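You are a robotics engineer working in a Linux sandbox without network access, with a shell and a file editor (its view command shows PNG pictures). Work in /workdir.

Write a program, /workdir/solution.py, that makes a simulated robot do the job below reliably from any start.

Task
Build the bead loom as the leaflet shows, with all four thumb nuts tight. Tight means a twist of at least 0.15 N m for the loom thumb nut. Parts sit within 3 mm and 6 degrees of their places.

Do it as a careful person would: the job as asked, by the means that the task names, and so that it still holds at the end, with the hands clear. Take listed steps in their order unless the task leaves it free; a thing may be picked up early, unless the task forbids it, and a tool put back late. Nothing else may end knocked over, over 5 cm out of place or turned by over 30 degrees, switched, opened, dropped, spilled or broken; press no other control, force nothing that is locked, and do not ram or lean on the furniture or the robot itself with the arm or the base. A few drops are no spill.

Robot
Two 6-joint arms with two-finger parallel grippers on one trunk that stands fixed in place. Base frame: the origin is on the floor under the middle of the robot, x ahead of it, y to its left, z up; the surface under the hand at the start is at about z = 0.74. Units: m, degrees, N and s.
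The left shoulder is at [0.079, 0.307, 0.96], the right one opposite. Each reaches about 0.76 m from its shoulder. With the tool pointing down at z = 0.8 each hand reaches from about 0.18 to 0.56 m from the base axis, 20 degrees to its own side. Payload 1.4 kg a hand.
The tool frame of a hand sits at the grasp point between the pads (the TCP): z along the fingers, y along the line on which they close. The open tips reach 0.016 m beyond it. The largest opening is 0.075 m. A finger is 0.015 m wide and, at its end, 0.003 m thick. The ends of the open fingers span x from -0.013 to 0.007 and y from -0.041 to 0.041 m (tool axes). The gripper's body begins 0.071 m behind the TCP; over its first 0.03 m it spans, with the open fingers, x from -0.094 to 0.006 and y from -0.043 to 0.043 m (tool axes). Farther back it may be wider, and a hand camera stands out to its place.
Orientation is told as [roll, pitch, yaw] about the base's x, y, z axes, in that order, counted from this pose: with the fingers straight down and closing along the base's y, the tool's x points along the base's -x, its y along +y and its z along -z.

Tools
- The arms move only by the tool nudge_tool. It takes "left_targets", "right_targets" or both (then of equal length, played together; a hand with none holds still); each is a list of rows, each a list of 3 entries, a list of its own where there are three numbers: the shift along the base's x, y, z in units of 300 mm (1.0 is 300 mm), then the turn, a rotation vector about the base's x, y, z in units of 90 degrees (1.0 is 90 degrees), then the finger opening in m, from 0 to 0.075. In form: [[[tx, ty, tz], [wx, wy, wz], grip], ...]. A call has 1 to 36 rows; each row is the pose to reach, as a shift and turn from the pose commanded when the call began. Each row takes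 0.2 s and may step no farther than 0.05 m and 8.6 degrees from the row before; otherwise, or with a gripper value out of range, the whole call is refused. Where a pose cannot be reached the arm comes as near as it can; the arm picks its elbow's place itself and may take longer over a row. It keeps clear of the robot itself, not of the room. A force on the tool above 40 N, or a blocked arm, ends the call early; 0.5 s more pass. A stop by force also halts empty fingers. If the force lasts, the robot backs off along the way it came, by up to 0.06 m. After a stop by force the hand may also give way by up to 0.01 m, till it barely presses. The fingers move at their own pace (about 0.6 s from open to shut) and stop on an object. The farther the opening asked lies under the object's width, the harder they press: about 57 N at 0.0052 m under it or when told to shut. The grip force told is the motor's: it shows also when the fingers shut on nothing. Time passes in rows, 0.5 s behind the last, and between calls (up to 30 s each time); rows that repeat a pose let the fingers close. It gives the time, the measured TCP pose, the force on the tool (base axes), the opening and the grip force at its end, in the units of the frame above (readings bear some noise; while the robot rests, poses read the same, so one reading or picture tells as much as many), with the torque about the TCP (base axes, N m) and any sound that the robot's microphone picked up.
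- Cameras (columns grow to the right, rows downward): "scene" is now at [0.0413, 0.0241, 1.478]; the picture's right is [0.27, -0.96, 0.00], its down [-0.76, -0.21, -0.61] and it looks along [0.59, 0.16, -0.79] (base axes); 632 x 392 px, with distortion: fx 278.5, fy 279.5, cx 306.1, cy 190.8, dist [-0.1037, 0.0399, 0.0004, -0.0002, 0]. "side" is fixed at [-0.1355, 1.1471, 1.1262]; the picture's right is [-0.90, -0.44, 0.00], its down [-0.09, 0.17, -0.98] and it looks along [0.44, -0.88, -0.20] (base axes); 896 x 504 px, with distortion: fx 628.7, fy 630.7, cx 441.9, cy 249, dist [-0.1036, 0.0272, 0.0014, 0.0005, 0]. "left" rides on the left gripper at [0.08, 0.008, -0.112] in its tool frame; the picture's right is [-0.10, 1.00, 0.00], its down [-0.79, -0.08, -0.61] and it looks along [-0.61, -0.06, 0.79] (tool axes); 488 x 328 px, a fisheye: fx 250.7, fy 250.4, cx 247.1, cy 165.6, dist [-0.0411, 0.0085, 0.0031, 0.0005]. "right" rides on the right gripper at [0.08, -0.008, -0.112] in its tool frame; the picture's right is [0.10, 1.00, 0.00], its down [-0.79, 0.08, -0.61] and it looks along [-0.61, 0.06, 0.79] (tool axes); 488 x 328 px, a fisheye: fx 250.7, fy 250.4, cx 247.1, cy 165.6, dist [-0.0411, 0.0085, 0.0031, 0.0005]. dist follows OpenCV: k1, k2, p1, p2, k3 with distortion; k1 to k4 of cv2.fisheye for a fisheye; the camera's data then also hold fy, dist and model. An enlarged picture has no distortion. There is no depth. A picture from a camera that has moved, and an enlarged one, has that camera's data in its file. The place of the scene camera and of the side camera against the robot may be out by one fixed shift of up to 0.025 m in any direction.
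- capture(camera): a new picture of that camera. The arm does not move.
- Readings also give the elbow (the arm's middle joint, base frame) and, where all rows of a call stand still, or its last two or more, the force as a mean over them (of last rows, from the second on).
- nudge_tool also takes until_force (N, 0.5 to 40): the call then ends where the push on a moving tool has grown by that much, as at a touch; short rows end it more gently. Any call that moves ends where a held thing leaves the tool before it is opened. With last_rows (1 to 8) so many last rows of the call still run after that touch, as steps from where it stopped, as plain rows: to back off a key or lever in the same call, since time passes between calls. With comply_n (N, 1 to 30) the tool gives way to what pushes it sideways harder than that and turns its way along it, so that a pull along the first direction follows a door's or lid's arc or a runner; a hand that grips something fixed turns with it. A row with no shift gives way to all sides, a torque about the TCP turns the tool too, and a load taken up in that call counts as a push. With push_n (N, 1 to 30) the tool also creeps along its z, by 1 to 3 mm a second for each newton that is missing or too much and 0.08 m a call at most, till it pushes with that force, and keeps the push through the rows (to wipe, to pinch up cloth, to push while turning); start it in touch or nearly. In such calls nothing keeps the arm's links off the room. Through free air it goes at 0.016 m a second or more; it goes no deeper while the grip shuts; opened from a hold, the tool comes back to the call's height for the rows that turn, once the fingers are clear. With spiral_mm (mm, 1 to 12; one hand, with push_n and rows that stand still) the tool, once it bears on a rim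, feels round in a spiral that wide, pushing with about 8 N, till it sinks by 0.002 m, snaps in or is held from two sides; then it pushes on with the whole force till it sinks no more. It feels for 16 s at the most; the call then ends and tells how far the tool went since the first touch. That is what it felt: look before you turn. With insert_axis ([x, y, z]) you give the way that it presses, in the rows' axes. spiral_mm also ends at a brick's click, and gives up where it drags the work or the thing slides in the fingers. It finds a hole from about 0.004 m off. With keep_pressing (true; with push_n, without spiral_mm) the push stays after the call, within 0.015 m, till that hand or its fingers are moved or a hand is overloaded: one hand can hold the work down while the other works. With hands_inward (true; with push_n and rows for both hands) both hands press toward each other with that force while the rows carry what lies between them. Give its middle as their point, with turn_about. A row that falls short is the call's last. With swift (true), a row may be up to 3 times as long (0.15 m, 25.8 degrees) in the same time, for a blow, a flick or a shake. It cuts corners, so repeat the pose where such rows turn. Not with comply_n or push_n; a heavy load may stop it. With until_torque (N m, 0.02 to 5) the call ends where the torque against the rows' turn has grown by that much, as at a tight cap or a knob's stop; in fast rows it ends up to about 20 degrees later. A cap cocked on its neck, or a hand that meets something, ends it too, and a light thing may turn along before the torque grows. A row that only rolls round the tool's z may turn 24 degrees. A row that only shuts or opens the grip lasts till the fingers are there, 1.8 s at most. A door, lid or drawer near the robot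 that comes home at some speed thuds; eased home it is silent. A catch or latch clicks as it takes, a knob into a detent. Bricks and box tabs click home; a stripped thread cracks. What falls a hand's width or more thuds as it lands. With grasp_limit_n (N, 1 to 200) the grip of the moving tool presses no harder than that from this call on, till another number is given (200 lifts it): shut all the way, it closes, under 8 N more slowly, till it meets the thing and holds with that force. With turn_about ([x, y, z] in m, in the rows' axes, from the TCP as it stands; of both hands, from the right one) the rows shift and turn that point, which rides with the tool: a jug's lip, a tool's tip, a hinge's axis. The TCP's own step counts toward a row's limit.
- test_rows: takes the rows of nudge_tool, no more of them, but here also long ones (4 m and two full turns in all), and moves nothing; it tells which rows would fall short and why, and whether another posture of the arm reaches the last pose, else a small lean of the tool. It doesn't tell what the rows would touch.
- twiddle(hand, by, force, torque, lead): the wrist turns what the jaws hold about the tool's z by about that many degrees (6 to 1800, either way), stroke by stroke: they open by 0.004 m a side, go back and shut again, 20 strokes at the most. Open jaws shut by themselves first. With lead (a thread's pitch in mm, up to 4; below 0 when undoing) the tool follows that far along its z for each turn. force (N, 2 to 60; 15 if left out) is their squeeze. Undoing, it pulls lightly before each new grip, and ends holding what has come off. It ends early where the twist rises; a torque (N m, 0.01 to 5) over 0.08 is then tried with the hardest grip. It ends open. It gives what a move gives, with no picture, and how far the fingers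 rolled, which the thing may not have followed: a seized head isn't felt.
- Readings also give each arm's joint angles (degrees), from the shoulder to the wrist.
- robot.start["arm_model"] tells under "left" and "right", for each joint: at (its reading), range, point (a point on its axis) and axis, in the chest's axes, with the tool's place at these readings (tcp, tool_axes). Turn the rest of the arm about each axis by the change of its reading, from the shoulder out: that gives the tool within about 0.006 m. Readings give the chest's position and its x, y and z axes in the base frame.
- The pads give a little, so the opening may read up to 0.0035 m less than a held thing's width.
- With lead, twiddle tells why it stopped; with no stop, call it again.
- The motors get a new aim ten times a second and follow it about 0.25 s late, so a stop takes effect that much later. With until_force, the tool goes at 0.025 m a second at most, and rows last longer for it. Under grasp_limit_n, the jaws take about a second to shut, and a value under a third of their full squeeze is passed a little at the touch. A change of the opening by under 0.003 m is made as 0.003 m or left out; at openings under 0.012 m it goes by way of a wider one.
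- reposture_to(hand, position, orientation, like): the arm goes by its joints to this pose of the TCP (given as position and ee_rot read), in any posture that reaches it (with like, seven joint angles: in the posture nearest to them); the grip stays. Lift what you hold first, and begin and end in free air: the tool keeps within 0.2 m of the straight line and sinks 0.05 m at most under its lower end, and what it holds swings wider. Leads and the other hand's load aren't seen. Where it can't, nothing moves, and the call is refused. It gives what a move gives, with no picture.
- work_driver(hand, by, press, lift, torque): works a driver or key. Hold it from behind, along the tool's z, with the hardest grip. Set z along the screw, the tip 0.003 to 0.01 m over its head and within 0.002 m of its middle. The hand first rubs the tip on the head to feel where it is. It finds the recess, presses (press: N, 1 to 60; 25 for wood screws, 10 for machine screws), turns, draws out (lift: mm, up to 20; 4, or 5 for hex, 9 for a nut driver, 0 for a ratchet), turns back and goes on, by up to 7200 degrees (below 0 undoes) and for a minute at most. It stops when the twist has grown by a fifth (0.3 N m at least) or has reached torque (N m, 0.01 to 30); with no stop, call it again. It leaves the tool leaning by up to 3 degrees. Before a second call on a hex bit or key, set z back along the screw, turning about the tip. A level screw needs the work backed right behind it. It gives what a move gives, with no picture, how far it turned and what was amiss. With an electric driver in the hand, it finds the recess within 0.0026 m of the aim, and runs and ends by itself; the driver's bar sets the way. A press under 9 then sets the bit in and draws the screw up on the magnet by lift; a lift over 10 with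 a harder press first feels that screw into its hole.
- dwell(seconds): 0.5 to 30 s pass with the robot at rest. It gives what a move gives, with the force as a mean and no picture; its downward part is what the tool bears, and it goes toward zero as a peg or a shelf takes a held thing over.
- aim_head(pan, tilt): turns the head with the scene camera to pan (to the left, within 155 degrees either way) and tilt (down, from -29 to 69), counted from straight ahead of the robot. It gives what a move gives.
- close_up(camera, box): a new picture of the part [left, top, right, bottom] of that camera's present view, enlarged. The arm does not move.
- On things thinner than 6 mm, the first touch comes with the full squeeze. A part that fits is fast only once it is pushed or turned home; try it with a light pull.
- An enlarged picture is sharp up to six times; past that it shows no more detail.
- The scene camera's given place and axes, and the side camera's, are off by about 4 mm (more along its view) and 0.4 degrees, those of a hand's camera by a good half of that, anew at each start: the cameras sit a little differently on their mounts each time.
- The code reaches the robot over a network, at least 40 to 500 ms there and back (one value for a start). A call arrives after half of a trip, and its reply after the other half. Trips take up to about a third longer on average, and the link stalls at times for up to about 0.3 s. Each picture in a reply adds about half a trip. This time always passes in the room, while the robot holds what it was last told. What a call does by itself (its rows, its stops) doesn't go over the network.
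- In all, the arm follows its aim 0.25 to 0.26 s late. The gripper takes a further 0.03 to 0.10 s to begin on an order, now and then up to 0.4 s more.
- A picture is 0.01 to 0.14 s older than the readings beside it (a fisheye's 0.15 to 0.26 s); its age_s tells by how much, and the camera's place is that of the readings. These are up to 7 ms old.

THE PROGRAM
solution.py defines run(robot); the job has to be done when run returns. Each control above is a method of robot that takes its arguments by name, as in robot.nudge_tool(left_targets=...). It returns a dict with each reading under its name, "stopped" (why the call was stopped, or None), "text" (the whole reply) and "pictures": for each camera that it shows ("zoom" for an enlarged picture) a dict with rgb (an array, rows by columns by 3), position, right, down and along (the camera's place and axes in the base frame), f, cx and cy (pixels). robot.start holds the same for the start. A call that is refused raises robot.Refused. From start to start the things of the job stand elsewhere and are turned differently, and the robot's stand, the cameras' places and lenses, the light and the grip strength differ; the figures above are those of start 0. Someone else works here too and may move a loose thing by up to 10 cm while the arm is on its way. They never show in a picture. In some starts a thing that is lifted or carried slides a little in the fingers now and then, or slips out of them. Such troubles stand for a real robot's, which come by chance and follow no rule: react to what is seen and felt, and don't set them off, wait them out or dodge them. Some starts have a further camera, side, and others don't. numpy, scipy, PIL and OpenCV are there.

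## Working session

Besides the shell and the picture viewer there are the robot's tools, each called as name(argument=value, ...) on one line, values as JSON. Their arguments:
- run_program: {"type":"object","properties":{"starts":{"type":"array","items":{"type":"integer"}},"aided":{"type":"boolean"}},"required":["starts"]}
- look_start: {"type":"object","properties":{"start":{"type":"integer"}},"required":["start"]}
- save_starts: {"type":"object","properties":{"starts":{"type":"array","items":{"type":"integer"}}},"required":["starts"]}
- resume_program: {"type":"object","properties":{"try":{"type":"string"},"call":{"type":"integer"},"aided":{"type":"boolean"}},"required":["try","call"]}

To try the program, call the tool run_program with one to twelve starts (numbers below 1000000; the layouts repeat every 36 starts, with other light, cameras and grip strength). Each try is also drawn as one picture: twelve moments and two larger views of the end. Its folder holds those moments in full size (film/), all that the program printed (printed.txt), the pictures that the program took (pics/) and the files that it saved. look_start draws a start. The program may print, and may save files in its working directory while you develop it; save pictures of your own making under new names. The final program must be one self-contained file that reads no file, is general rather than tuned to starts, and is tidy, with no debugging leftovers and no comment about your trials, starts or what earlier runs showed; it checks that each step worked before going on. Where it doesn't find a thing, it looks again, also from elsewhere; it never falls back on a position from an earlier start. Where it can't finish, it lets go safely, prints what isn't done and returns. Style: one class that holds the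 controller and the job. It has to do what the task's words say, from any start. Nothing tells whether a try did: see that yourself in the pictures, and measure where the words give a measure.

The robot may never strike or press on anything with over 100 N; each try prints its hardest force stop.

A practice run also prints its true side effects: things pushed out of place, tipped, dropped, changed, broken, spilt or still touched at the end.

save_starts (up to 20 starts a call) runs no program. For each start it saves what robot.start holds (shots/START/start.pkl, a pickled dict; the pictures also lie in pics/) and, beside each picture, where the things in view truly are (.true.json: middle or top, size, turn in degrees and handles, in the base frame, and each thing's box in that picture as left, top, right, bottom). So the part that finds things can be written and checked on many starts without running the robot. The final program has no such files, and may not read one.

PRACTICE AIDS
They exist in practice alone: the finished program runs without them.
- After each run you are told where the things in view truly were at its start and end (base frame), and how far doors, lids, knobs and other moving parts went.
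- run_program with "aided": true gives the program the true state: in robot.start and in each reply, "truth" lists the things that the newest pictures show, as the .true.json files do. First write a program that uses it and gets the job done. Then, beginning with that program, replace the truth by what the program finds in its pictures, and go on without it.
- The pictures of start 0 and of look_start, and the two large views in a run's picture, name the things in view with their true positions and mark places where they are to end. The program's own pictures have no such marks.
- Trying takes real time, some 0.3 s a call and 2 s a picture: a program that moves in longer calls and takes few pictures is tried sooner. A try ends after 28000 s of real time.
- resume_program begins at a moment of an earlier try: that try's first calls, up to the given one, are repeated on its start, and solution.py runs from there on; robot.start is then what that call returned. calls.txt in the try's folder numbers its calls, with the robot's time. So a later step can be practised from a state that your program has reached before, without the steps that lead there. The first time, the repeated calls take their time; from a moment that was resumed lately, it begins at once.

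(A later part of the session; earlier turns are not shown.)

```bash
cd /workdir && cat src/d_scene.py
```

```text
# ------------------------------------------------------------------------------ reading the table

PIXEL = .0008
CERTAIN = .75  # the merit from which a part counts as surely found


def tiles_around(picture, middle):
    """Six parts of the head camera's picture that together show the table around middle."""
    tiles = []
    for xs in ((-.25, .03), (-.01, .32)):
        for ys in ((-.55, -.16), (-.2, .2), (.16, .55)):
            c = apply(inv(camera_pose(picture)), [(middle[0] + x, middle[1] + y, BOARD_TOP) for x in xs for y in ys])
            flat = c[:, :2] / c[:, 2:]
            r2 = (flat ** 2).sum(1, keepdims=True)
            pixels = flat * (1 + picture["dist"][0] * r2 + picture["dist"][1] * r2 ** 2) * picture["f"]
            pixels = np.clip(pixels + [picture["cx"], picture["cy"]], 0, picture["rgb"].shape[1::-1])
            tiles.append([*pixels.min(0).tolist(), *pixels.max(0).tolist()])
    return tiles


def overhead_view(pictures, camera, middle):
    """Joins enlarged pictures into one that looks straight down from the same place on the table around middle."""
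    f = (camera[2, 3] - BOARD_TOP) / PIXEL
    T = pose(np.array([-Y, -X, -Z]).T, camera[:3, 3])
    centre = (np.array([middle[1] + .6, middle[0] + .35]) - camera[1::-1, 3]) / PIXEL
    size = (int(1.2 / PIXEL), int(.62 / PIXEL))
    total, weight = np.zeros(size[::-1] + (3,), np.float32), np.full(size[::-1], 1e-6, np.float32)
    to_rays = inv([[f, 0, centre[0]], [0, f, centre[1]], [0, 0, 1]])
    for picture in pictures:
        K = np.array([[picture["f"], 0, picture["cx"]], [0, picture["f"], picture["cy"]], [0, 0, 1]])
        rows, columns = (np.minimum(np.arange(n), np.arange(n)[::-1]) for n in picture["rgb"].shape[:2])
        fade = np.minimum(rows[:, None], columns).astype(np.float32) ** 2
        fade *= picture["rgb"].any(-1)
        warp = K @ camera[:3, :3].T @ T[:3, :3] @ to_rays
        fade = cv2.warpPerspective(fade, warp, size, flags=cv2.INTER_LINEAR | cv2.WARP_INVERSE_MAP)
        rgb = cv2.warpPerspective(picture["rgb"], warp, size, flags=cv2.INTER_CUBIC | cv2.WARP_INVERSE_MAP)
        total += rgb * fade[..., None]
        weight += fade
    view = make_view((total / weight[..., None]).astype(np.uint8), f, centre, T)
    view.tone[widened((weight < 1).astype(np.uint8), 4) > 0] = np.nan
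    return view


def find_board(view):
    """The grey board on the wooden table."""
    cell = 4
    warmth = cv2.resize(view.tone[..., 2] + view.tone[..., 1] / 2, None, fx=1 / cell, fy=1 / cell,
                        interpolation=cv2.INTER_AREA)
    warmth = np.clip(np.nan_to_num(warmth, nan=np.nanmedian(warmth)), *np.nanpercentile(warmth, [15, 70]))
    size = (np.array([BOARD_LENGTH, BOARD_WIDTH]) / PIXEL / cell).astype(int)
    outer, middle, inner = (cv2.boxFilter(warmth, -1, tuple(size + grow), normalize=False) for grow in (24, 0, -24))
    contrast = (outer - middle) / (np.prod(size + 24) - np.prod(size))
    contrast -= (middle - inner) / (np.prod(size) - np.prod(size - 24))
    row, column = np.unravel_index(contrast.argmax(), contrast.shape)
    guess = shifted(turn(Z, -90), unproject(view, [column * cell, row * cell], BOARD_TOP))
    trials = [shifted(guess, Z * dz) @ turn(Z, yaw) for dz in np.arange(-30, 31, 6) * MM for yaw in np.arange(-6, 6.1, .5)]
    starts = [T for _, T in slide(view, BOARD, trials, 40, scale=3)[:3]]
    fits = [fit([view], BOARD, guess, spread(30, (.25, .25, 5)), start=T) for T in starts]
    return max(fits, key=lambda found: found.gain)


def inside_board(board, points):
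    """How far within the board's rim each point lies; below zero outside it."""
    local = np.abs((points[..., :2] - board[:2, 3]) @ board[:2, :2])
    return np.minimum(BOARD_LENGTH / 2 - local[..., 0], BOARD_WIDTH / 2 - local[..., 1])


def floor_under(scene, points):
    """The height of the table, the board or the base's top under each point."""
    z = TABLE_TOP + np.clip(3 * inside_board(scene.board, points), 0, BOARD_TOP - TABLE_TOP)
    local = apply(inv(scene.base), points)
    return np.where((np.abs(local[:, :2]) < [.148, .09]).all(1), points[:, 2] - local[:, 2] + 16 * MM, z)


def colour_masks(view, board):
    """Which pixels of the overhead view show which colour, judged against the board's grey felt."""
    log = np.log(cv2.GaussianBlur(view.rgb, (0, 0), 1).astype(np.float32) + 8)
    felt = np.zeros(log.shape[:2], np.uint8)
    corners = [(x * .38, y * .14, 0) for x, y in ((-1, -1), (1, -1), (1, 1), (-1, 1))]
    cv2.fillConvexPoly(felt, project(view, apply(board, corners)).astype(np.int32), 1)
    seen = view.rgb.any(-1)
    samples = log[(felt > 0) & seen][::20]
    warmth = samples[:, 0] - samples[:, 2]
    log -= np.median(samples[warmth < np.median(warmth)], axis=0)
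    warm, pink = log[..., 0] - log[..., 2], (log[..., 0] + log[..., 2]) / 2 - log[..., 1]
    beige = (pink > -.14) & (pink < -.015) & seen
    table = np.median(warm[(felt == 0) & beige & (warm > .2)])
    bluer, cooler = log[..., 2] - background(log[..., 2]), background(warm) - warm
    pale = (np.abs(pink) < .07) & (warm > -.05) & (warm < table - .05)
    return dict(wood=beige & (warm > table + .11), brown=(pink > .01) & (pink < .16) & (warm > .22),
                pink=(pink > .25) & (warm > .15), purple=(pink > .15) & (warm < .15),
                brass=without_specks((pink < -.15) & (warm > .25), 3), teal=(pink < -.06) & (warm < -.08),
                white=pale & ((bluer > .25) | (cooler > .07) & (warm > .05) & (bluer > -.4)),
                table=beige & (warm > .17))


def background(values):
    """The median of the surroundings, about a hand's width across."""
    small = np.clip(values[::4, ::4] * 80 + 128, 0, 255).astype(np.uint8)
    return (cv2.resize(cv2.medianBlur(small, 21), values.shape[::-1]).astype(np.float32) - 128) / 80


def widened(values, cells):
    return cv2.dilate(values, cv2.getStructuringElement(cv2.MORPH_ELLIPSE, (2 * cells + 1,) * 2))


def without_specks(mask, width):
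    return cv2.morphologyEx(mask.astype(np.uint8), cv2.MORPH_OPEN, np.ones((width, width))) > 0


def large_patches(mask, area):
    """Only those patches of the mask that cover more than that area."""
    _, labels, stats, _ = cv2.connectedComponentsWithStats(without_specks(mask, 5).astype(np.uint8))
    large = stats[:, cv2.CC_STAT_AREA] * PIXEL ** 2 > area
    large[0] = False
    return cv2.dilate(large[labels].astype(np.uint8), np.ones((9, 9))) > 0


def silhouette(view, s, T, low=(0, 0), size=None):
    """The pixels that a shape covers, in the window of that size whose corner is at low."""
    mask = np.zeros(view.rgb.shape[:2] if size is None else size[::-1], np.uint8)
    for body in s.solids:
        pixels = np.rint(np.clip(project(view, apply(T, body.points)) - low, -9e3, 9e3)).astype(np.int32)
        cv2.fillConvexPoly(mask, cv2.convexHull(pixels), 1)
    return mask > 0


def colour_overlap(view, k, T, mask, covered):
    """How well (0 to 1) the part's silhouette agrees with the pixels of its colours around it."""
    pixels = project(view, apply(T, k.shape.edges[:, :3]))
    low = np.clip(pixels.min(0) - 10, 0, np.array(mask.shape[::-1]) - 1).astype(int)
    high = np.clip(pixels.max(0) + 10, low + 1, mask.shape[::-1]).astype(int)
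    window = np.s_[low[1]:high[1], low[0]:high[0]]
    own = silhouette(view, k.shape, T, low, high - low)
    near = (cv2.dilate(own.astype(np.uint8), np.ones((13, 13))) > 0) & ~covered[window]
    own, coloured = own & near, mask[window] & near
    both = (own & coloured).sum()
    return both / (coloured.sum() + 30) * min(1., 2 * both / (own.sum() + 30))


def colour_seeds(view, k, masks, covered, most):
    """Places and headings where the part's colours show in the right pattern, likeliest first."""
    cell = 4
    small = {name: cv2.GaussianBlur(cv2.resize((masks[name] & ~covered).astype(np.float32), None, fx=1 / cell,
                                               fy=1 / cell, interpolation=cv2.INTER_AREA), (0, 0), 1.3)
             for name in k.colours}
    yaws = np.arange(0, 180, min(10., .2 / k.size)) if len(k.probes) > 1 else np.zeros(1)
    best = np.zeros_like(small[k.colours[0]])
    heading = np.zeros_like(best)
    for yaw in yaws:
        way = -np.array([np.sin(yaw * DEG), np.cos(yaw * DEG)]) * MM / PIXEL / cell
        match = np.mean([np.sqrt(np.roll(small[name], np.rint(-x * way[::-1]).astype(int), (0, 1)))
                         for x, name in k.probes], axis=0) ** 2
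        heading[match > best] = yaw
        best = np.maximum(best, match)
    seeds = []
    while len(seeds) < most and best.max() > .15:
        row, column = (int(i) for i in np.unravel_index(best.argmax(), best.shape))
        seeds.append((unproject(view, (np.array([column, row]) + .5) * cell, BOARD_TOP + k.middle[2]), heading[row, column]))
        way = np.array([np.sin(heading[row, column] * DEG), np.cos(heading[row, column] * DEG)]) * k.size * .7
        ends = [tuple(int(i) for i in (column, row) + side * way / PIXEL / cell) for side in (-1, 1)]
        cv2.line(best, *ends, 0, 9)
    return seeds


def landed(k, T, eye, level):
    """The pose slid along the line of sight until the part's lowest point is at that level."""
    ray = point(T, k.middle) - eye
    return shifted(T, ray / ray[2] * (level - (k.shape.edges[:, :3] @ T[2, :3]).min() - T[2, 3]))


def ground_at(scene, k, middle):
    """The levels on which a part there may lie, lowest first, and the direction of a rim that it may lean on."""
    levels = [TABLE_TOP, BOARD_TOP, point(scene.base, Z * 16 * MM)[2]]
    for upper, T, half in ((2, scene.base, (.15, .092)), (1, scene.board, (BOARD_LENGTH / 2, BOARD_WIDTH / 2))):
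        within = half - np.abs(point(inv(T), middle)[:2])
        if within.min() > k.size + .008:
            return [levels[upper]], None
        if within.min() > -k.size - .008 and (upper == 1 or within.min() > -k.size / 2):
            return levels[upper - 1:upper + 1], T[:3, 1 - within.argmin()]
    return levels[:1], None


def unsteadiness(scene, k, T):
    """How far the pose is from resting: sunk into the floor, or with its middle outside its feet."""
    points = apply(T, k.shape.edges[:, :3])
    gaps = points[:, 2] - floor_under(scene, points)
    feet = cv2.convexHull((points[gaps < max(gaps.min() + MM, 3 * MM), :2] / MM).astype(np.float32))
    outside = -cv2.pointPolygonTest(feet, tuple(point(T, k.middle)[:2] / MM), True) * MM
    return max(0, outside) + max(0, abs(gaps.min()) - 4 * MM)


def ways_to_lie(scene, k, middle, yaw):
    """Groups of trial poses with their middle there, each with its level and its doubt about the lean."""
    levels, rim = ground_at(scene, k, middle)
    groups = [(level, [np.eye(4)], 1.5) for level in levels]
    if rim is not None:
        steepest = min(36, .7 / k.size + 10) if k.size < .1 else 4
        groups.append((levels[0], turn(rim, np.array([-3, -2, -1, 1, 2, 3]) * steepest / 3), 8))
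    for up, _ in k.rests:
        if k.round_about is not None and abs(up @ k.round_about) > .9:
            yaws = np.zeros(1)
        elif len(k.probes) == 1 or up is X:
            yaws = np.arange(0, 360 // (1 + (len(k.probes) > 1)), 20)
        else:
            yaws = yaw + np.linspace(-1, 1, 7) * min(18, .45 / k.size)
            yaws = np.r_[yaws, yaws + 180] if up is Y and len(k.same) == 2 else yaws
        for level, leans, doubt in groups:
            turns = (np.array(leans)[:, None] @ turn(Z, yaws) @ aligning(up, Z)).reshape(-1, 4, 4)
            yield shifted(turns, middle - point(turns, k.middle)), level, doubt


def fit_resting(view, k, T, level, doubt, others, scatter=4.):
    """Fits a part whose lowest point is at that level, with that doubt about its lean."""
    for _ in range(2):
        T = landed(k, T, view.T[:3, 3], level)
        found = fit([view], k.shape, T, spread((8, 8, 1.5), (doubt, doubt, 8)), others, scatter=scatter)
        T, scatter = found.T, 2
    return found


def identify(view, scene, k, middle, yaw, others, reach, agreement, favourite=None):
    """The best-fitting way for such a part to lie near middle; agreement is a second opinion on each pose."""
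    starts = []
    for trials, level, doubt in ways_to_lie(scene, k, middle, yaw):
        matches = slide(view, k.shape, [landed(k, T, view.T[:3, 3], level) for T in trials], reach, others)
        rated = [(match * agreement(T) - min(.05, 5 * unsteadiness(scene, k, T)), T) for match, T in matches[:14]]
        rated.sort(key=lambda start: -start[0])
        starts += [(rating, T, level, doubt) for rating, T in rated[:1 + (doubt > 5)]]
    best = max(start[0] for start in starts)
    found = [fit_resting(view, k, *start[1:], others) for start in starts if start[0] >= best - .4 * abs(best)]
    found += [favourite] * (favourite is not None)
    most = max(result.count for result in found) + 5
    for result in found:
        edges = (result.score + 1.5 * result.gain / most) / 2
        result.merit = edges + agreement(result.T) / 2 - min(.2, 25 * unsteadiness(scene, k, result.T))
    return max(found, key=lambda result: result.merit + .12 * (result is favourite))


def examine(view, scene, part, screens):
    """How a part lies according to a close view."""
    k, others = KINDS[part.kind], solids_of(scene, part) + screens
    starts = [part.T, slide(view, k.shape, [part.T], 24, others)[0][1]]
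    found = max((fit([view], k.shape, part.T, spread((3, 3, 1.2), (2.5, 2.5, 4)), others, T) for T in starts),
                key=lambda result: result.gain)
    middle, yaw = point(found.T, k.middle), np.arctan2(part.T[1, 0], part.T[0, 0]) / DEG
    if found.score < .3 or k.round_about is not Z:
        return identify(view, scene, k, middle, yaw, others, 30, lambda T: 1, found)
    usual = unevenness(view, k.shape, found.T, middle, k.size)
    return identify(view, scene, k, middle, yaw, others, 12,
                    lambda T: np.exp(min(usual - unevenness(view, k.shape, T, middle, k.size))), found)


def find_leaflet(view, board):
    """The leaflet's card, which stands behind the board; None if it does not show."""
    guess = board @ at_mm(0, 230, -10)
    T = slide(view, LEAFLET, [guess @ turn(Z, yaw) for yaw in np.arange(-30, 31)], 120, scale=3)[0][1]
    found = fit([view], LEAFLET, T, spread((10, 10, 1), (1, .2, 3)))
    return found.T if found.score > .2 else None


def find_base(view, board, wood):
    """The base, either way round, near the widest patch of wood."""
    patch = cv2.blur(wood[::4, ::4].astype(np.float32), (50, 50))
    row, column = np.unravel_index(patch.argmax(), patch.shape)
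    middle = shifted(board, unproject(view, [column * 4, row * 4], BOARD_TOP) - board[:3, 3])
    matches = slide(view, BASE, [middle @ turn(Z, yaw) for yaw in np.arange(0, 180, 1.5)], 90, scale=3)
    fits = [fit([view], BASE, T @ turn(Z, flip), spread((6, 6, 2), (1, 1, 3)))
            for _, T in matches[:2] for flip in (0, 180)]
    return max(fits, key=lambda found: found.gain)


def solids_of(scene, without=None):
    """The solids of the board, the base and the parts."""
    things = [(BOARD, shifted(scene.board, -2 * MM * Z)), (BASE, scene.base)]
    things += [(KINDS[part.kind].shape, part.T) for part in scene.parts if part is not without]
    return [body for s, T in things for body in placed(shape(solids=s.solids), T).solids]


def loom_shape(scene, without=None):
    """The base and the parts that sit on it, where they stand."""
    seated = [part for part in scene.parts if part.place is not None and part is not without]
    return join(placed(BASE, scene.base), *[placed(KINDS[part.kind].shape, part.T) for part in seated])


def scene_shape(scene, without=None):
    loose = [part for part in scene.parts if part.place is None and part is not without]
    return join(placed(BOARD, scene.board), loom_shape(scene, without),
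                *[placed(KINDS[part.kind].shape, part.T) for part in loose])


def move_loom(scene, base):
    for part in scene.parts:
        if part.place is not None:
            part.T = base @ inv(scene.base) @ part.T
    scene.base = base


def refit(view, s, T, deviation, yaws, reach):
    """Fits a large shape close to where it was or, failing that, turned by up to yaws and reach pixels away."""
    found = fit([view], s, T, deviation)
    if found.score < .42:
        matches = slide(view, s, T @ turn(Z, np.arange(-yaws, yaws + 1)), reach, scale=3)
        found = max([found] + [fit([view], s, T, deviation) for _, T in matches[:3]], key=lambda result: result.gain)
    return found


def follow_loom(view, scene):
    """Finds the board and the loom again; gives how clearly the loom showed."""
    board = refit(view, BOARD, scene.board, spread((5, 5, .05), (.01, .01, 1)), 8, 60)
    if board.score > .25 and norm(step_to(scene.board, board.T) / spread(1, .2)) > 1:
        scene.board = board.T
    loom = refit(view, placed(loom_shape(scene), inv(scene.base)), scene.base, spread((4, 4, .7), (.7, 1.5, 2)), 45, 300)
    if loom.score > .25:
        move_loom(scene, loom.T)
    return loom.score


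def still_there(view, scene, part, clarity):
    """Whether a known part shows where it was last seen or put. What a hand camera keeps missing is no part."""
    k = KINDS[part.kind]
    found = fit([view], k.shape, part.T, spread((1.5, 1.5, 1), 1.5), solids_of(scene, part), scatter=2)
    if part.place is not None:
        return found.score > .62 * clarity
    unmoved = found.score > max(.25, .8 * part.score) and norm(step_to(found.T, part.T)[:3]) < .003
    if unmoved and part.misses > 1:
        scene.foreign |= silhouette(view, k.shape, part.T)
    return unmoved and part.misses <= 1 and (part.merit > CERTAIN or part.misses > 0)


def covered_pixels(view, scene):
    """The pixels of an overhead view that show the known parts, or things that are no parts."""
    covered = scene.foreign.copy()
    if scene.leaflet is not None:
        covered |= widened(silhouette(view, LEAFLET, scene.leaflet).astype(np.uint8), 6) > 0
    for part in scene.parts:
        covered |= silhouette(view, KINDS[part.kind].shape, part.T)
    return covered


def find_parts(view, scene, masks, name):
    """Adds the parts of one kind that the scene lacks, as far as they show."""
    k = KINDS[name]
    missing = len(k.places) - sum(part.kind == name for part in scene.parts)
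    if not missing:
        return
    covered = covered_pixels(view, scene) | ("wood" in k.colours) & silhouette(view, BASE, scene.base)
    mask = np.any([masks[colour] for colour in k.colours], axis=0)
    others, found = solids_of(scene), []
    for middle, yaw in colour_seeds(view, k, masks, covered, missing + 9):
        if sum(result.merit > CERTAIN for result in found) < missing:
            result = identify(view, scene, k, middle, yaw, others, 20, lambda T: colour_overlap(view, k, T, mask, covered))
            twins = [other for other in found if norm(point(other.T, k.middle) - point(result.T, k.middle)) < .015]
            if all(result.merit > other.merit for other in twins):
                found = [other for other in found if not any(other is twin for twin in twins)] + [result]
    found.sort(key=lambda result: -result.merit)
    scene.parts += [Record(kind=name, T=result.T, score=result.score, merit=result.merit, place=None, misses=0)
                    for result in found[:missing] if result.merit > .5]


def first_scene(pictures, middle):
    """The board, the leaflet and the base, and the head camera's pose corrected so that the board lies level."""
    head = camera_pose(pictures[0])
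    seen = find_board(overhead_view(pictures, head, middle))
    board = shifted(turn(Z, np.arctan2(seen.T[1, 0], seen.T[0, 0]) / DEG), [*seen.T[:2, 3], BOARD_TOP])
    head = board @ inv(seen.T) @ head
    view = overhead_view(pictures, head, middle)
    masks = colour_masks(view, board)
    scene = Record(head=head, middle=middle, board=board, leaflet=find_leaflet(view, board), parts=[],
                   foreign=large_patches(masks["brass"], .002))
    scene.cloth, scene.table = (cv2.remap(mask.astype(np.uint8), project(view, GRID).astype(np.float32), None,
                                          cv2.INTER_NEAREST) > 0 for mask in (scene.foreign, masks["table"]))
    base = find_base(view, board, masks["wood"] & ~covered_pixels(view, scene))
    scene.base = base.T
    return scene if min(seen.score, base.score) > .25 else None


def add_new_parts(view, scene):
    masks = colour_masks(view, scene.board)
    for name in ("rail", "roller", "dish", "spool", "comb", "block", "nut"):
        find_parts(view, scene, masks, name)
```

```bash
cd /workdir && cat src/a_geom.py src/b_parts.py
```

```text
"""Builds the bead loom in the leaflet's order.

The head camera finds the board, the base and the loose parts by fitting their outlines. The hand
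cameras refine each grasp and each placing, and their sightings calibrate the arms. A part that lies
too far out or the wrong way up is first set down somewhere better.

Lengths are in metres, except in the outlines of parts and fingers (millimetres). Angles are degrees.
"""
from types import SimpleNamespace as Record

import cv2
import numpy as np
from numpy.linalg import inv, norm
from scipy.ndimage import distance_transform_edt, gaussian_filter1d
from scipy.optimize import least_squares
from scipy.spatial import ConvexHull
from scipy.spatial.distance import cdist
from scipy.spatial.transform import Rotation

MM = 1e-3
DEG = np.pi / 180
X, Y, Z = np.eye(3)


# ---------------------------------------------------------------------------------------- poses

def unit(v):
    return v / (norm(v, axis=-1, keepdims=True) + 1e-12)


def pose(rotation=np.eye(3), position=(0, 0, 0)):
    """One 4x4 pose, or a stack of them."""
    rotation, position = np.asarray(rotation), np.asarray(position)
    T = np.zeros(np.broadcast_shapes(rotation.shape[:-2], position.shape[:-1]) + (4, 4))
    T[..., :3, :3], T[..., :3, 3], T[..., 3, 3] = rotation, position, 1
    return T


def turn(axis, degrees):
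    """The pose (or stack of poses) of a turn about an axis through the origin."""
    K = np.cross(np.eye(3), axis)
    a = np.asarray(degrees)[..., None, None] * DEG
    return pose(np.eye(3) + np.sin(a) * K + (1 - np.cos(a)) * K @ K)


def at_mm(x, y, z):
    return pose(position=np.array([x, y, z]) * MM)


def shifted(T, shift):
    return pose(T[..., :3, :3], T[..., :3, 3] + shift)


def moved(T, step):
    """T shifted by step[:3] and turned on the spot by the rotation vector step[3:]."""
    return pose(Rotation.from_rotvec(step[3:]).as_matrix() @ T[:3, :3], T[:3, 3] + step[:3])


def step_to(T, goal):
    """The step that moves T to goal."""
    return np.r_[goal[:3, 3] - T[:3, 3], Rotation.from_matrix(goal[:3, :3] @ T[:3, :3].T).as_rotvec()]


def apply(T, points):
    return np.asarray(points) @ np.swapaxes(T[..., :3, :3], -1, -2) + T[..., None, :3, 3]


def point(T, p):
    return T[..., :3, :3] @ p + T[..., :3, 3]


def angle(a, b):
    return np.arccos(np.clip((a * b).sum(-1), -1, 1)) / DEG


def aligning(a, b):
    """The least rotation that takes the direction a to b."""
    axis = np.cross(a, b)
    if norm(axis) < 1e-6:
        axis = np.cross(a, Y if abs(a[1]) < .9 else X)
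    return turn(unit(axis), angle(a, b))


def spread(shift_mm, turn_degrees):
    """Standard deviations of a pose along and about the world's axes."""
    return np.r_[np.ones(3) * shift_mm * MM, np.ones(3) * turn_degrees * DEG]


# --------------------------------------------------------------------------------------- shapes
# A shape has edge samples and convex solids. A sample is a row: point, step along the edge, the
# normals of the two faces that meet there, and whether it only shows as an outline (a round wall).

def shape(edges=(), solids=()):
    return Record(edges=np.vstack([np.zeros((0, 13)), *edges]), solids=list(solids))


def join(*shapes):
    return shape([s.edges for s in shapes], [body for s in shapes for body in s.solids])


def placed(s, T):
    e, back = s.edges, inv(T)
    turned = (e[:, 3:12].reshape(-1, 3, 3) @ T[:3, :3].T).reshape(-1, 9)
    return shape([np.c_[apply(T, e[:, :3]), turned, e[:, 12]]],
                 [Record(points=apply(T, b.points), planes=b.planes @ back) for b in s.solids])


def solid(points):
    points = np.array(points, float) * MM
    return Record(points=points, planes=np.unique(ConvexHull(points).equations.round(7), axis=0))


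def box(xs, ys, zs):
    return solid([(x, y, z) for x in xs for y in ys for z in zs])


def edge(a, b, normal1, normal2, step, outline_only=False):
    a, b = np.array(a, float), np.array(b, float)
    n = max(1, int(norm(b - a) / step + .37))
    points = a + np.outer((np.arange(n) + .5) / n, b - a)
    return np.c_[points * MM, np.tile(np.r_[(b - a) / n * MM, normal1, normal2, outline_only], (n, 1))]


def prism(outline, half_width, step):
    """The edges of an outline in x and z (anticlockwise), drawn out along y."""
    corners = np.array(outline, float)
    ahead = np.roll(corners, -1, 0)
    way = unit(ahead - corners)
    normals = np.c_[way[:, 1], np.zeros(len(way)), -way[:, 0]]
    edges = []
    for i, ((x, z), (x2, z2)) in enumerate(zip(corners, ahead)):
        edges.append(edge((x, -half_width, z), (x, half_width, z), normals[i], normals[i - 1], step))
        for side in (-1, 1):
            y = side * half_width
            edges.append(edge((x, y, z), (x2, y, z2), normals[i], side * Y, step))
    return shape(edges)


def brick(half_length, half_width, bottom, top, step):
    outline = [(-half_length, bottom), (half_length, bottom), (half_length, top), (-half_length, top)]
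    body = box((-half_length, half_length), (-half_width, half_width), (bottom, top))
    return join(prism(outline, half_width, step), shape(solids=[body]))


def lathe(profile, step, at=(0, 0, 0), rims=None, walls=True):
    """A profile of (radius, z) turned about z; rims picks the corners that show as circles."""
    profile = np.array(profile, float)
    way = unit(np.diff(profile, axis=0))
    normals = np.c_[way[:, 1], -way[:, 0]]
    edges, solids = [], []

    def around(a, rz):
        return np.stack([rz[0] * np.cos(a), rz[0] * np.sin(a), rz[1] + 0 * a], -1)

    for i in range(1, len(profile) - 1) if rims is None else rims:
        length = 2 * np.pi * profile[i, 0]
        n = max(12, int(length / step + .37))
        a = np.arange(n) * 2 * np.pi / n
        edges.append(np.c_[(around(a, profile[i]) + at) * MM, around(a + np.pi / 2, (length / n * MM, 0)),
                           around(a, normals[i - 1]), around(a, normals[i]), np.zeros(n)])
    for low, high, normal in zip(profile, profile[1:], normals):
        if walls and normal[0] > .5 and high[1] - low[1] > 2:
            edges += [edge(around(a, low) + at, around(a, high) + at, around(a - 5 * DEG, normal),
                           around(a + 5 * DEG, normal), step, True) for a in np.arange(0, 360, 10) * DEG]
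            a = np.arange(0, 360, 22.5) * DEG
            solids.append(solid(np.vstack([around(a, low), around(a, high)]) + at))
    return shape(edges, solids)


def pin(x, y, foot, top, radius):
    return lathe([(0, foot), (radius, foot), (radius, top - 1), (radius - 1, top), (0, top)], 1.5, (x, y, 0), (3,))


def hole(x, z, radius, facing=1):
    """The mouth of a hole along z, in a face that looks up (1) or down (-1)."""
    mouth = lathe([(radius + 9, 0), (radius + .6, 0), (radius, -.6), (radius, -9)], 1, walls=False)
    return placed(mouth, at_mm(x, 0, z) @ turn(X, 90 - 90 * facing))


# ---------------------------------------------------------------------------------------- parts
# Each part's x runs along its length and its z points up as it sits in the loom.

STUDS = [(x, y) for y in (72, -12) for x in (-94, 94)]
PEG, RING = (-40, -60), (36, -60)
BOARD_LENGTH, BOARD_WIDTH, BOARD_TOP, TABLE_TOP = .78, .30, .75, .74


def base_shape():
    ring = lathe([(31, 16), (26.4, 16), (26.4, 22.6), (23.4, 22.6), (23.4, 16), (0, 16)], 2, (*RING, 0), (2, 3), False)
    return join(brick(150, 92, 4.3, 16, 3), ring, pin(*PEG, 16, 53, 3), *[pin(x, y, 16, 77.5, 2.4) for x, y in STUDS])


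def rail_shape():
    half = [(140, 0), (140, 36), (117.6, 36), (117.6, 18), (106.4, 18), (106.4, 36),
            (58.6, 36), (58.6, 20), (45.4, 20), (45.4, 36)]
    spans = [(-140, 140, 18), (-106.4, 106.4, 20), (-45.4, 45.4, 36)]
    spans += [(side * a, side * b, 36) for side in (-1, 1) for a, b in ((117.6, 140), (58.6, 106.4))]
    return join(prism(half + [(-x, z) for x, z in half[::-1]], 9, 3),
                shape(solids=[box((a, b), (-9, 9), (0, top)) for a, b, top in spans]),
                *[join(hole(side * 94, 36, 2.9), pin(side * 130, 0, 36, 45, 2.4)) for side in (-1, 1)])


def roller_shape():
    half = [(13, 30.5), (12, 31.5), (5, 31.5), (5, 53.5), (12.6, 53.5), (14.6, 55.5), (14.6, 63.5),
            (12.6, 65.5), (0, 65.5)]
    return placed(lathe([(r, -z) for r, z in half[::-1]] + half, 2), turn(Y, 90))


def comb_shape():
    outline = [(-32, 0), (32, 0), (32, 8), (54, 8), (54, 34), (-54, 34), (-54, 8), (-32, 8)]
    spring = lathe([(0, -30), (3.7, -30), (3.7, 30), (0, 30)], 3)
    return join(prism(outline, 6, 2), placed(spring, at_mm(0, 0, 37.4) @ turn(Y, 90)),
                shape(solids=[box((-54, 54), (-6, 6), (8, 34)), box((-32, 32), (-6, 6), (0, 34))]))


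def block_shape():
    return join(brick(27, 9, 0, 12, 1.5), *[hole(x, z, 2.9, up) for x in (-18, 18) for z, up in ((12, 1), (0, -1))])


def nut_shape():
    body = lathe([(0, 0), (6.3, 0), (6.3, 4.5), (9.7, 4.5), (10.8, 5.4), (10.8, 13.1), (9.7, 14), (0, 14)], 1)
    return join(body, hole(0, 14, 2.6), hole(0, 0, 2.6, -1))


def dish_shape():
    return lathe([(0, 0), (22, 0), (22, 20), (19, 20), (19, 3), (0, 3)], 2)


def spool_shape():
    body = lathe([(0, 0), (15, 0), (15, 2.5), (11.5, 2.5), (11.5, 29.5), (15, 29.5), (15, 32), (0, 32)], 1.5)
    return join(body, hole(0, 32, 3.7), hole(0, 0, 3.7, -1))


def finger_points():
    """Points on the finger that lies toward the tool's +y, counted from its inner face."""
    points = []
    for z in (16.5, 13, 9, 4, -2, -9, -16, -23, -30, -38, -46, -55):
        back = np.interp(z, (-55, -30, 16.5), (-94, -39, -9))
        thickness = np.interp(z, (-55, -40, -12, 16.5), (25, 19, 7.2, 3))
        points += [(x, y, z) for x in np.linspace(back, 6, int((6 - back) / 9) + 2) for y in (0, thickness)]
    return np.array(points) * MM


def body_points():
    """Points on the gripper's body, its camera and the wrist."""
    palm = [(x, y, -69) for x in np.linspace(-96, 8, 10) for y in np.linspace(-45, 45, 8)]
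    wrist = [(x, y, z) for x in (-96, -44, 8) for y in (-45, 0, 45) for z in (-100, -135, -170, -210)]
    rod = [(x, y, -112) for x in (25, 40, 55) for y in (-12, 0, 12)]
    camera = [(80 + .79 * up - .61 * ahead, y, .61 * up + .79 * ahead - 112)
              for up in (-14, 0, 14) for ahead in (-22, -10, 2, 13) for y in (-22, -11, 0, 11, 22)]
    return np.array(palm + wrist + rod + camera) * MM


FINGER, BODY = finger_points(), body_points()
FINGERTIP = np.array([-1.5, 0, 16.5]) * MM
PAD = np.array([(x, 0, z) for x in range(-8, 6, 2) for z in np.arange(15.5, 0, -2)]) * MM


def hand_points(opening):
    """Points on the whole hand in the tool's frame, for one opening or a list of them."""
    finger = FINGER + np.asarray(opening)[..., None, None] / 2 * Y
    return np.concatenate([finger, finger * [1, -1, 1], np.broadcast_to(BODY, finger.shape[:-2] + BODY.shape)], -2)


def hand_solids(opening):
    """What the hand hides from a camera, with a margin."""
    outline = [(-11, 18.5, 5), (8.5, 18.5, 5), (8.5, -62, 30), (-66, -62, 30)]
    fingers = [solid([(x, side * (opening / 2 / MM + y), z) for x, z, outer in outline for y in (-1.2, outer)])
               for side in (-1, 1)]
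    return shape(solids=fingers + [box((-100, 12), (-60, 60), (-130, -62))])


def finger_edges(opening):
    """The edges of the fingers that the hand's own camera sees."""
    corners = np.array([(-38.8, 0, -30), (-8.9, 0, 16.1), (4.4, 0, 17), (6.1, 2.2, 16.2), (6.1, 7.2, -12),
                        (6.2, 18.85, -40)]) + Y * (opening / 2 / MM + .4)
    return shape([edge(a * flip, b * flip, X, -Z, .6) for flip in ([1, 1, 1], [1, -1, 1])
                  for a, b in zip(corners, corners[1:])])


def grip(axis, width, xs, z, depth, cost=0., room=7):
    """Ways to close the fingers along axis on the points (x, 0, z), their tips up to depth beyond them."""
    return [(axis, width * MM, np.array([x, 0, z]) * MM, depth * MM, cost + abs(x) / 60, room * MM) for x in xs]


def inside(s, points):
    """Which points lie in one of the shape's solids."""
    result = np.zeros(points.shape[:-1], bool)
    for body in s.solids:
        near = ((points > body.points.min(0)) & (points < body.points.max(0))).all(-1)
        result[near] |= (points[near] @ body.planes[:, :3].T + body.planes[:, 3] < 0).all(-1)
    return result


def grasps_of(outline, grips):
    """All tool poses in the part's frame for these grips, with enough pad on the part and the hand clear of it."""
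    rows = []
    for axis, width, centre, depth, cost, room in grips:
        attitudes = turn(axis, np.arange(0, 360, 5)) @ aligning(Y, axis)
        hand = np.vstack([hand_points(width + 1.5 * MM), hand_points(width + 2 * room)])
        for shallower, extra in ((0, 0), (2, .15), (4, .5), (5.5, 1.3)):
            tools = shifted(attitudes, centre) @ pose(position=Z * (depth - shallower * MM) - FINGERTIP)
            holds = inside(outline, apply(tools, PAD)).sum(-1) >= 5
            rows += [(T, width, room, cost + extra) for T in tools[holds & ~inside(outline, apply(tools, hand)).any(-1)]]
    tools, widths, rooms, costs = (np.array(column) for column in zip(*rows))
    return Record(tools=tools, widths=widths, rooms=rooms, costs=costs)


def kind(outline, middle, colours, probes, rests, grips, places, entry, round_about=None, two_sided=False):
    """All that is known of one kind of part.

    middle: the height of its middle. probes: places along x and the colour that shows there.
    rests: the ways that it can lie, each one move from the one before, as the direction of the part
    that points up and the lean from which it rights itself. places: where such parts sit on the base;
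    entry: how far above that it begins to engage. same: the turns that leave it looking the same.
    """
    middle = Z * middle * MM
    same = turn(Z, np.arange(0, 360, 15 if round_about is Z else 180))
    if round_about is X:
        same = (same[:, None] @ turn(X, np.arange(0, 360, 15))).reshape(-1, 4, 4)
    if two_sided:
        same = np.vstack([same, same @ pose(position=2 * middle) @ turn(X, 180)])
    return Record(shape=outline, middle=middle, colours=colours, probes=probes, rests=rests, places=places,
                  grasps=grasps_of(outline, grips), entry=entry * MM, round_about=round_about, same=same,
                  size=norm(outline.edges[:, :3] - middle, axis=1).max())


def across(x, z):
    return [at_mm(side * x, 30, z) @ turn(Z, 90) for side in (-1, 1)]


BOARD = join(brick(390, 150, -10, -2, 6), brick(387, 147, -2, 0, 6))
LEAFLET = placed(brick(212, 1.5, 0, 300, 6), turn(X, -30))
BASE = base_shape()

# In the order of the leaflet's steps.
KINDS = dict(
    rail=kind(rail_shape(), 18, ["brown"], [(x, "brown") for x in range(-130, 131, 20)], [(Z, 10), (Y, 20)],
              grip(Y, 18, (0, -15, 15, -30, 30), 24, 10) + grip(Y, 18, (-75, 75), 24, 12, 5)
              + grip(X, 47.8, (-82.5, 82.5), 28, 5, 6, room=3),
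              [at_mm(0, y, 16) for y in (72, -12)], 61.5),
    roller=kind(roller_shape(), 0, ["pink", "wood"], [(-60, "pink"), (0, "wood"), (60, "pink")], [(Z, 5)],
                grip(Y, 26, (0, -18, 18), 0, 10) + grip(Y, 29.2, (-59.5, 59.5), 0, 10, 1.5),
                across(112, 39), 25, round_about=X),
    comb=kind(comb_shape(), 20, ["wood"], [(x, "wood") for x in range(-48, 49, 12)], [(Z, 0), (X, 0), (Y, 20)],
              grip(Y, 12, (0, -18, 18), 24, 9) + grip(Y, 12, (-42, 42), 22, 9, 1) + grip(Z, 26, (-45, 45), 21, 4, 1),
              across(52, 28), 24),
    block=kind(block_shape(), 6, ["white"], [(x, "white") for x in (-24, -8, 0, 8, 24)], [(Z, 25), (Y, 10), (X, 0)],
               grip(Y, 18, (0, -8, 8, -17, 17), 6, 4) + grip(X, 54, [0], 6, 4, .4) + grip(X, 54, [0], 9, 2, 1.5)
               + grip(Z, 12, (0, -17, 17), 6, 6) + grip(Z, 12, (0, -10, 10), 6, -2, 1.5) + grip(Z, 12, [0], 6, -8, 3),
               [at_mm(x, y, 52) for y in (72, -12) for x in (-112, 112)], 25.5, two_sided=True),
    nut=kind(nut_shape(), 8, ["brass"], [(0, "brass")], [(Z, 22), (unit(X + Z), 0), (X, 12), (-Z, 20)],
             grip(Y, 21, [0], 9.5, 6) + grip(Y, 21, [0], 7, 3, .6),
             [at_mm(x, y, 64) for x, y in STUDS], 13.5, round_about=Z),
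    dish=kind(dish_shape(), 10, ["teal"], [(0, "teal")], [(Z, 25), (X, 5), (-Z, 25)], grip(Y, 44, [0], 12, 4),
              [at_mm(*RING, 16)], 7, round_about=Z),
    spool=kind(spool_shape(), 16, ["white", "purple"], [(0, "purple")], [(Z, 20), (X, 20)], grip(Y, 30, [0], 16, 12),
               [at_mm(*PEG, 16)], 37, round_about=Z, two_sided=True))


def closest_same(k, goal, T):
    """Of the poses that look like goal, the one whose attitude is closest to that of T."""
    options = goal @ k.same
    goal = options[(options[:, :3, :3] * T[:3, :3]).sum((1, 2)).argmax()]
    if k.round_about is not None:
        goal = goal @ turn(k.round_about, step_to(goal, T)[3:] @ goal[:3, :3] @ k.round_about / DEG)
    return goal


def apart(k, T, goal):
    """How far the middle of a part at T is from where it would be at goal, and how far it is turned from it."""
    return norm(point(T, k.middle) - point(goal, k.middle)), norm(step_to(closest_same(k, goal, T), T)[3:]) / DEG


def sits(k, T, goal):
    """Whether a part at T is so far into the place goal that it will drop the rest of the way."""
    off = point(T, k.middle) - point(goal, k.middle)
    return off[2] < np.clip(k.entry / 4, .0036, .006) and norm(off[:2]) < .0045 and apart(k, T, goal)[1] < 8


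def rest_of(k, T):
    """The number of the rest that the pose is nearest to."""
    return int(np.argmax([((T @ k.same)[:, 2, :3] @ up).max() for up, _ in k.rests]))
```

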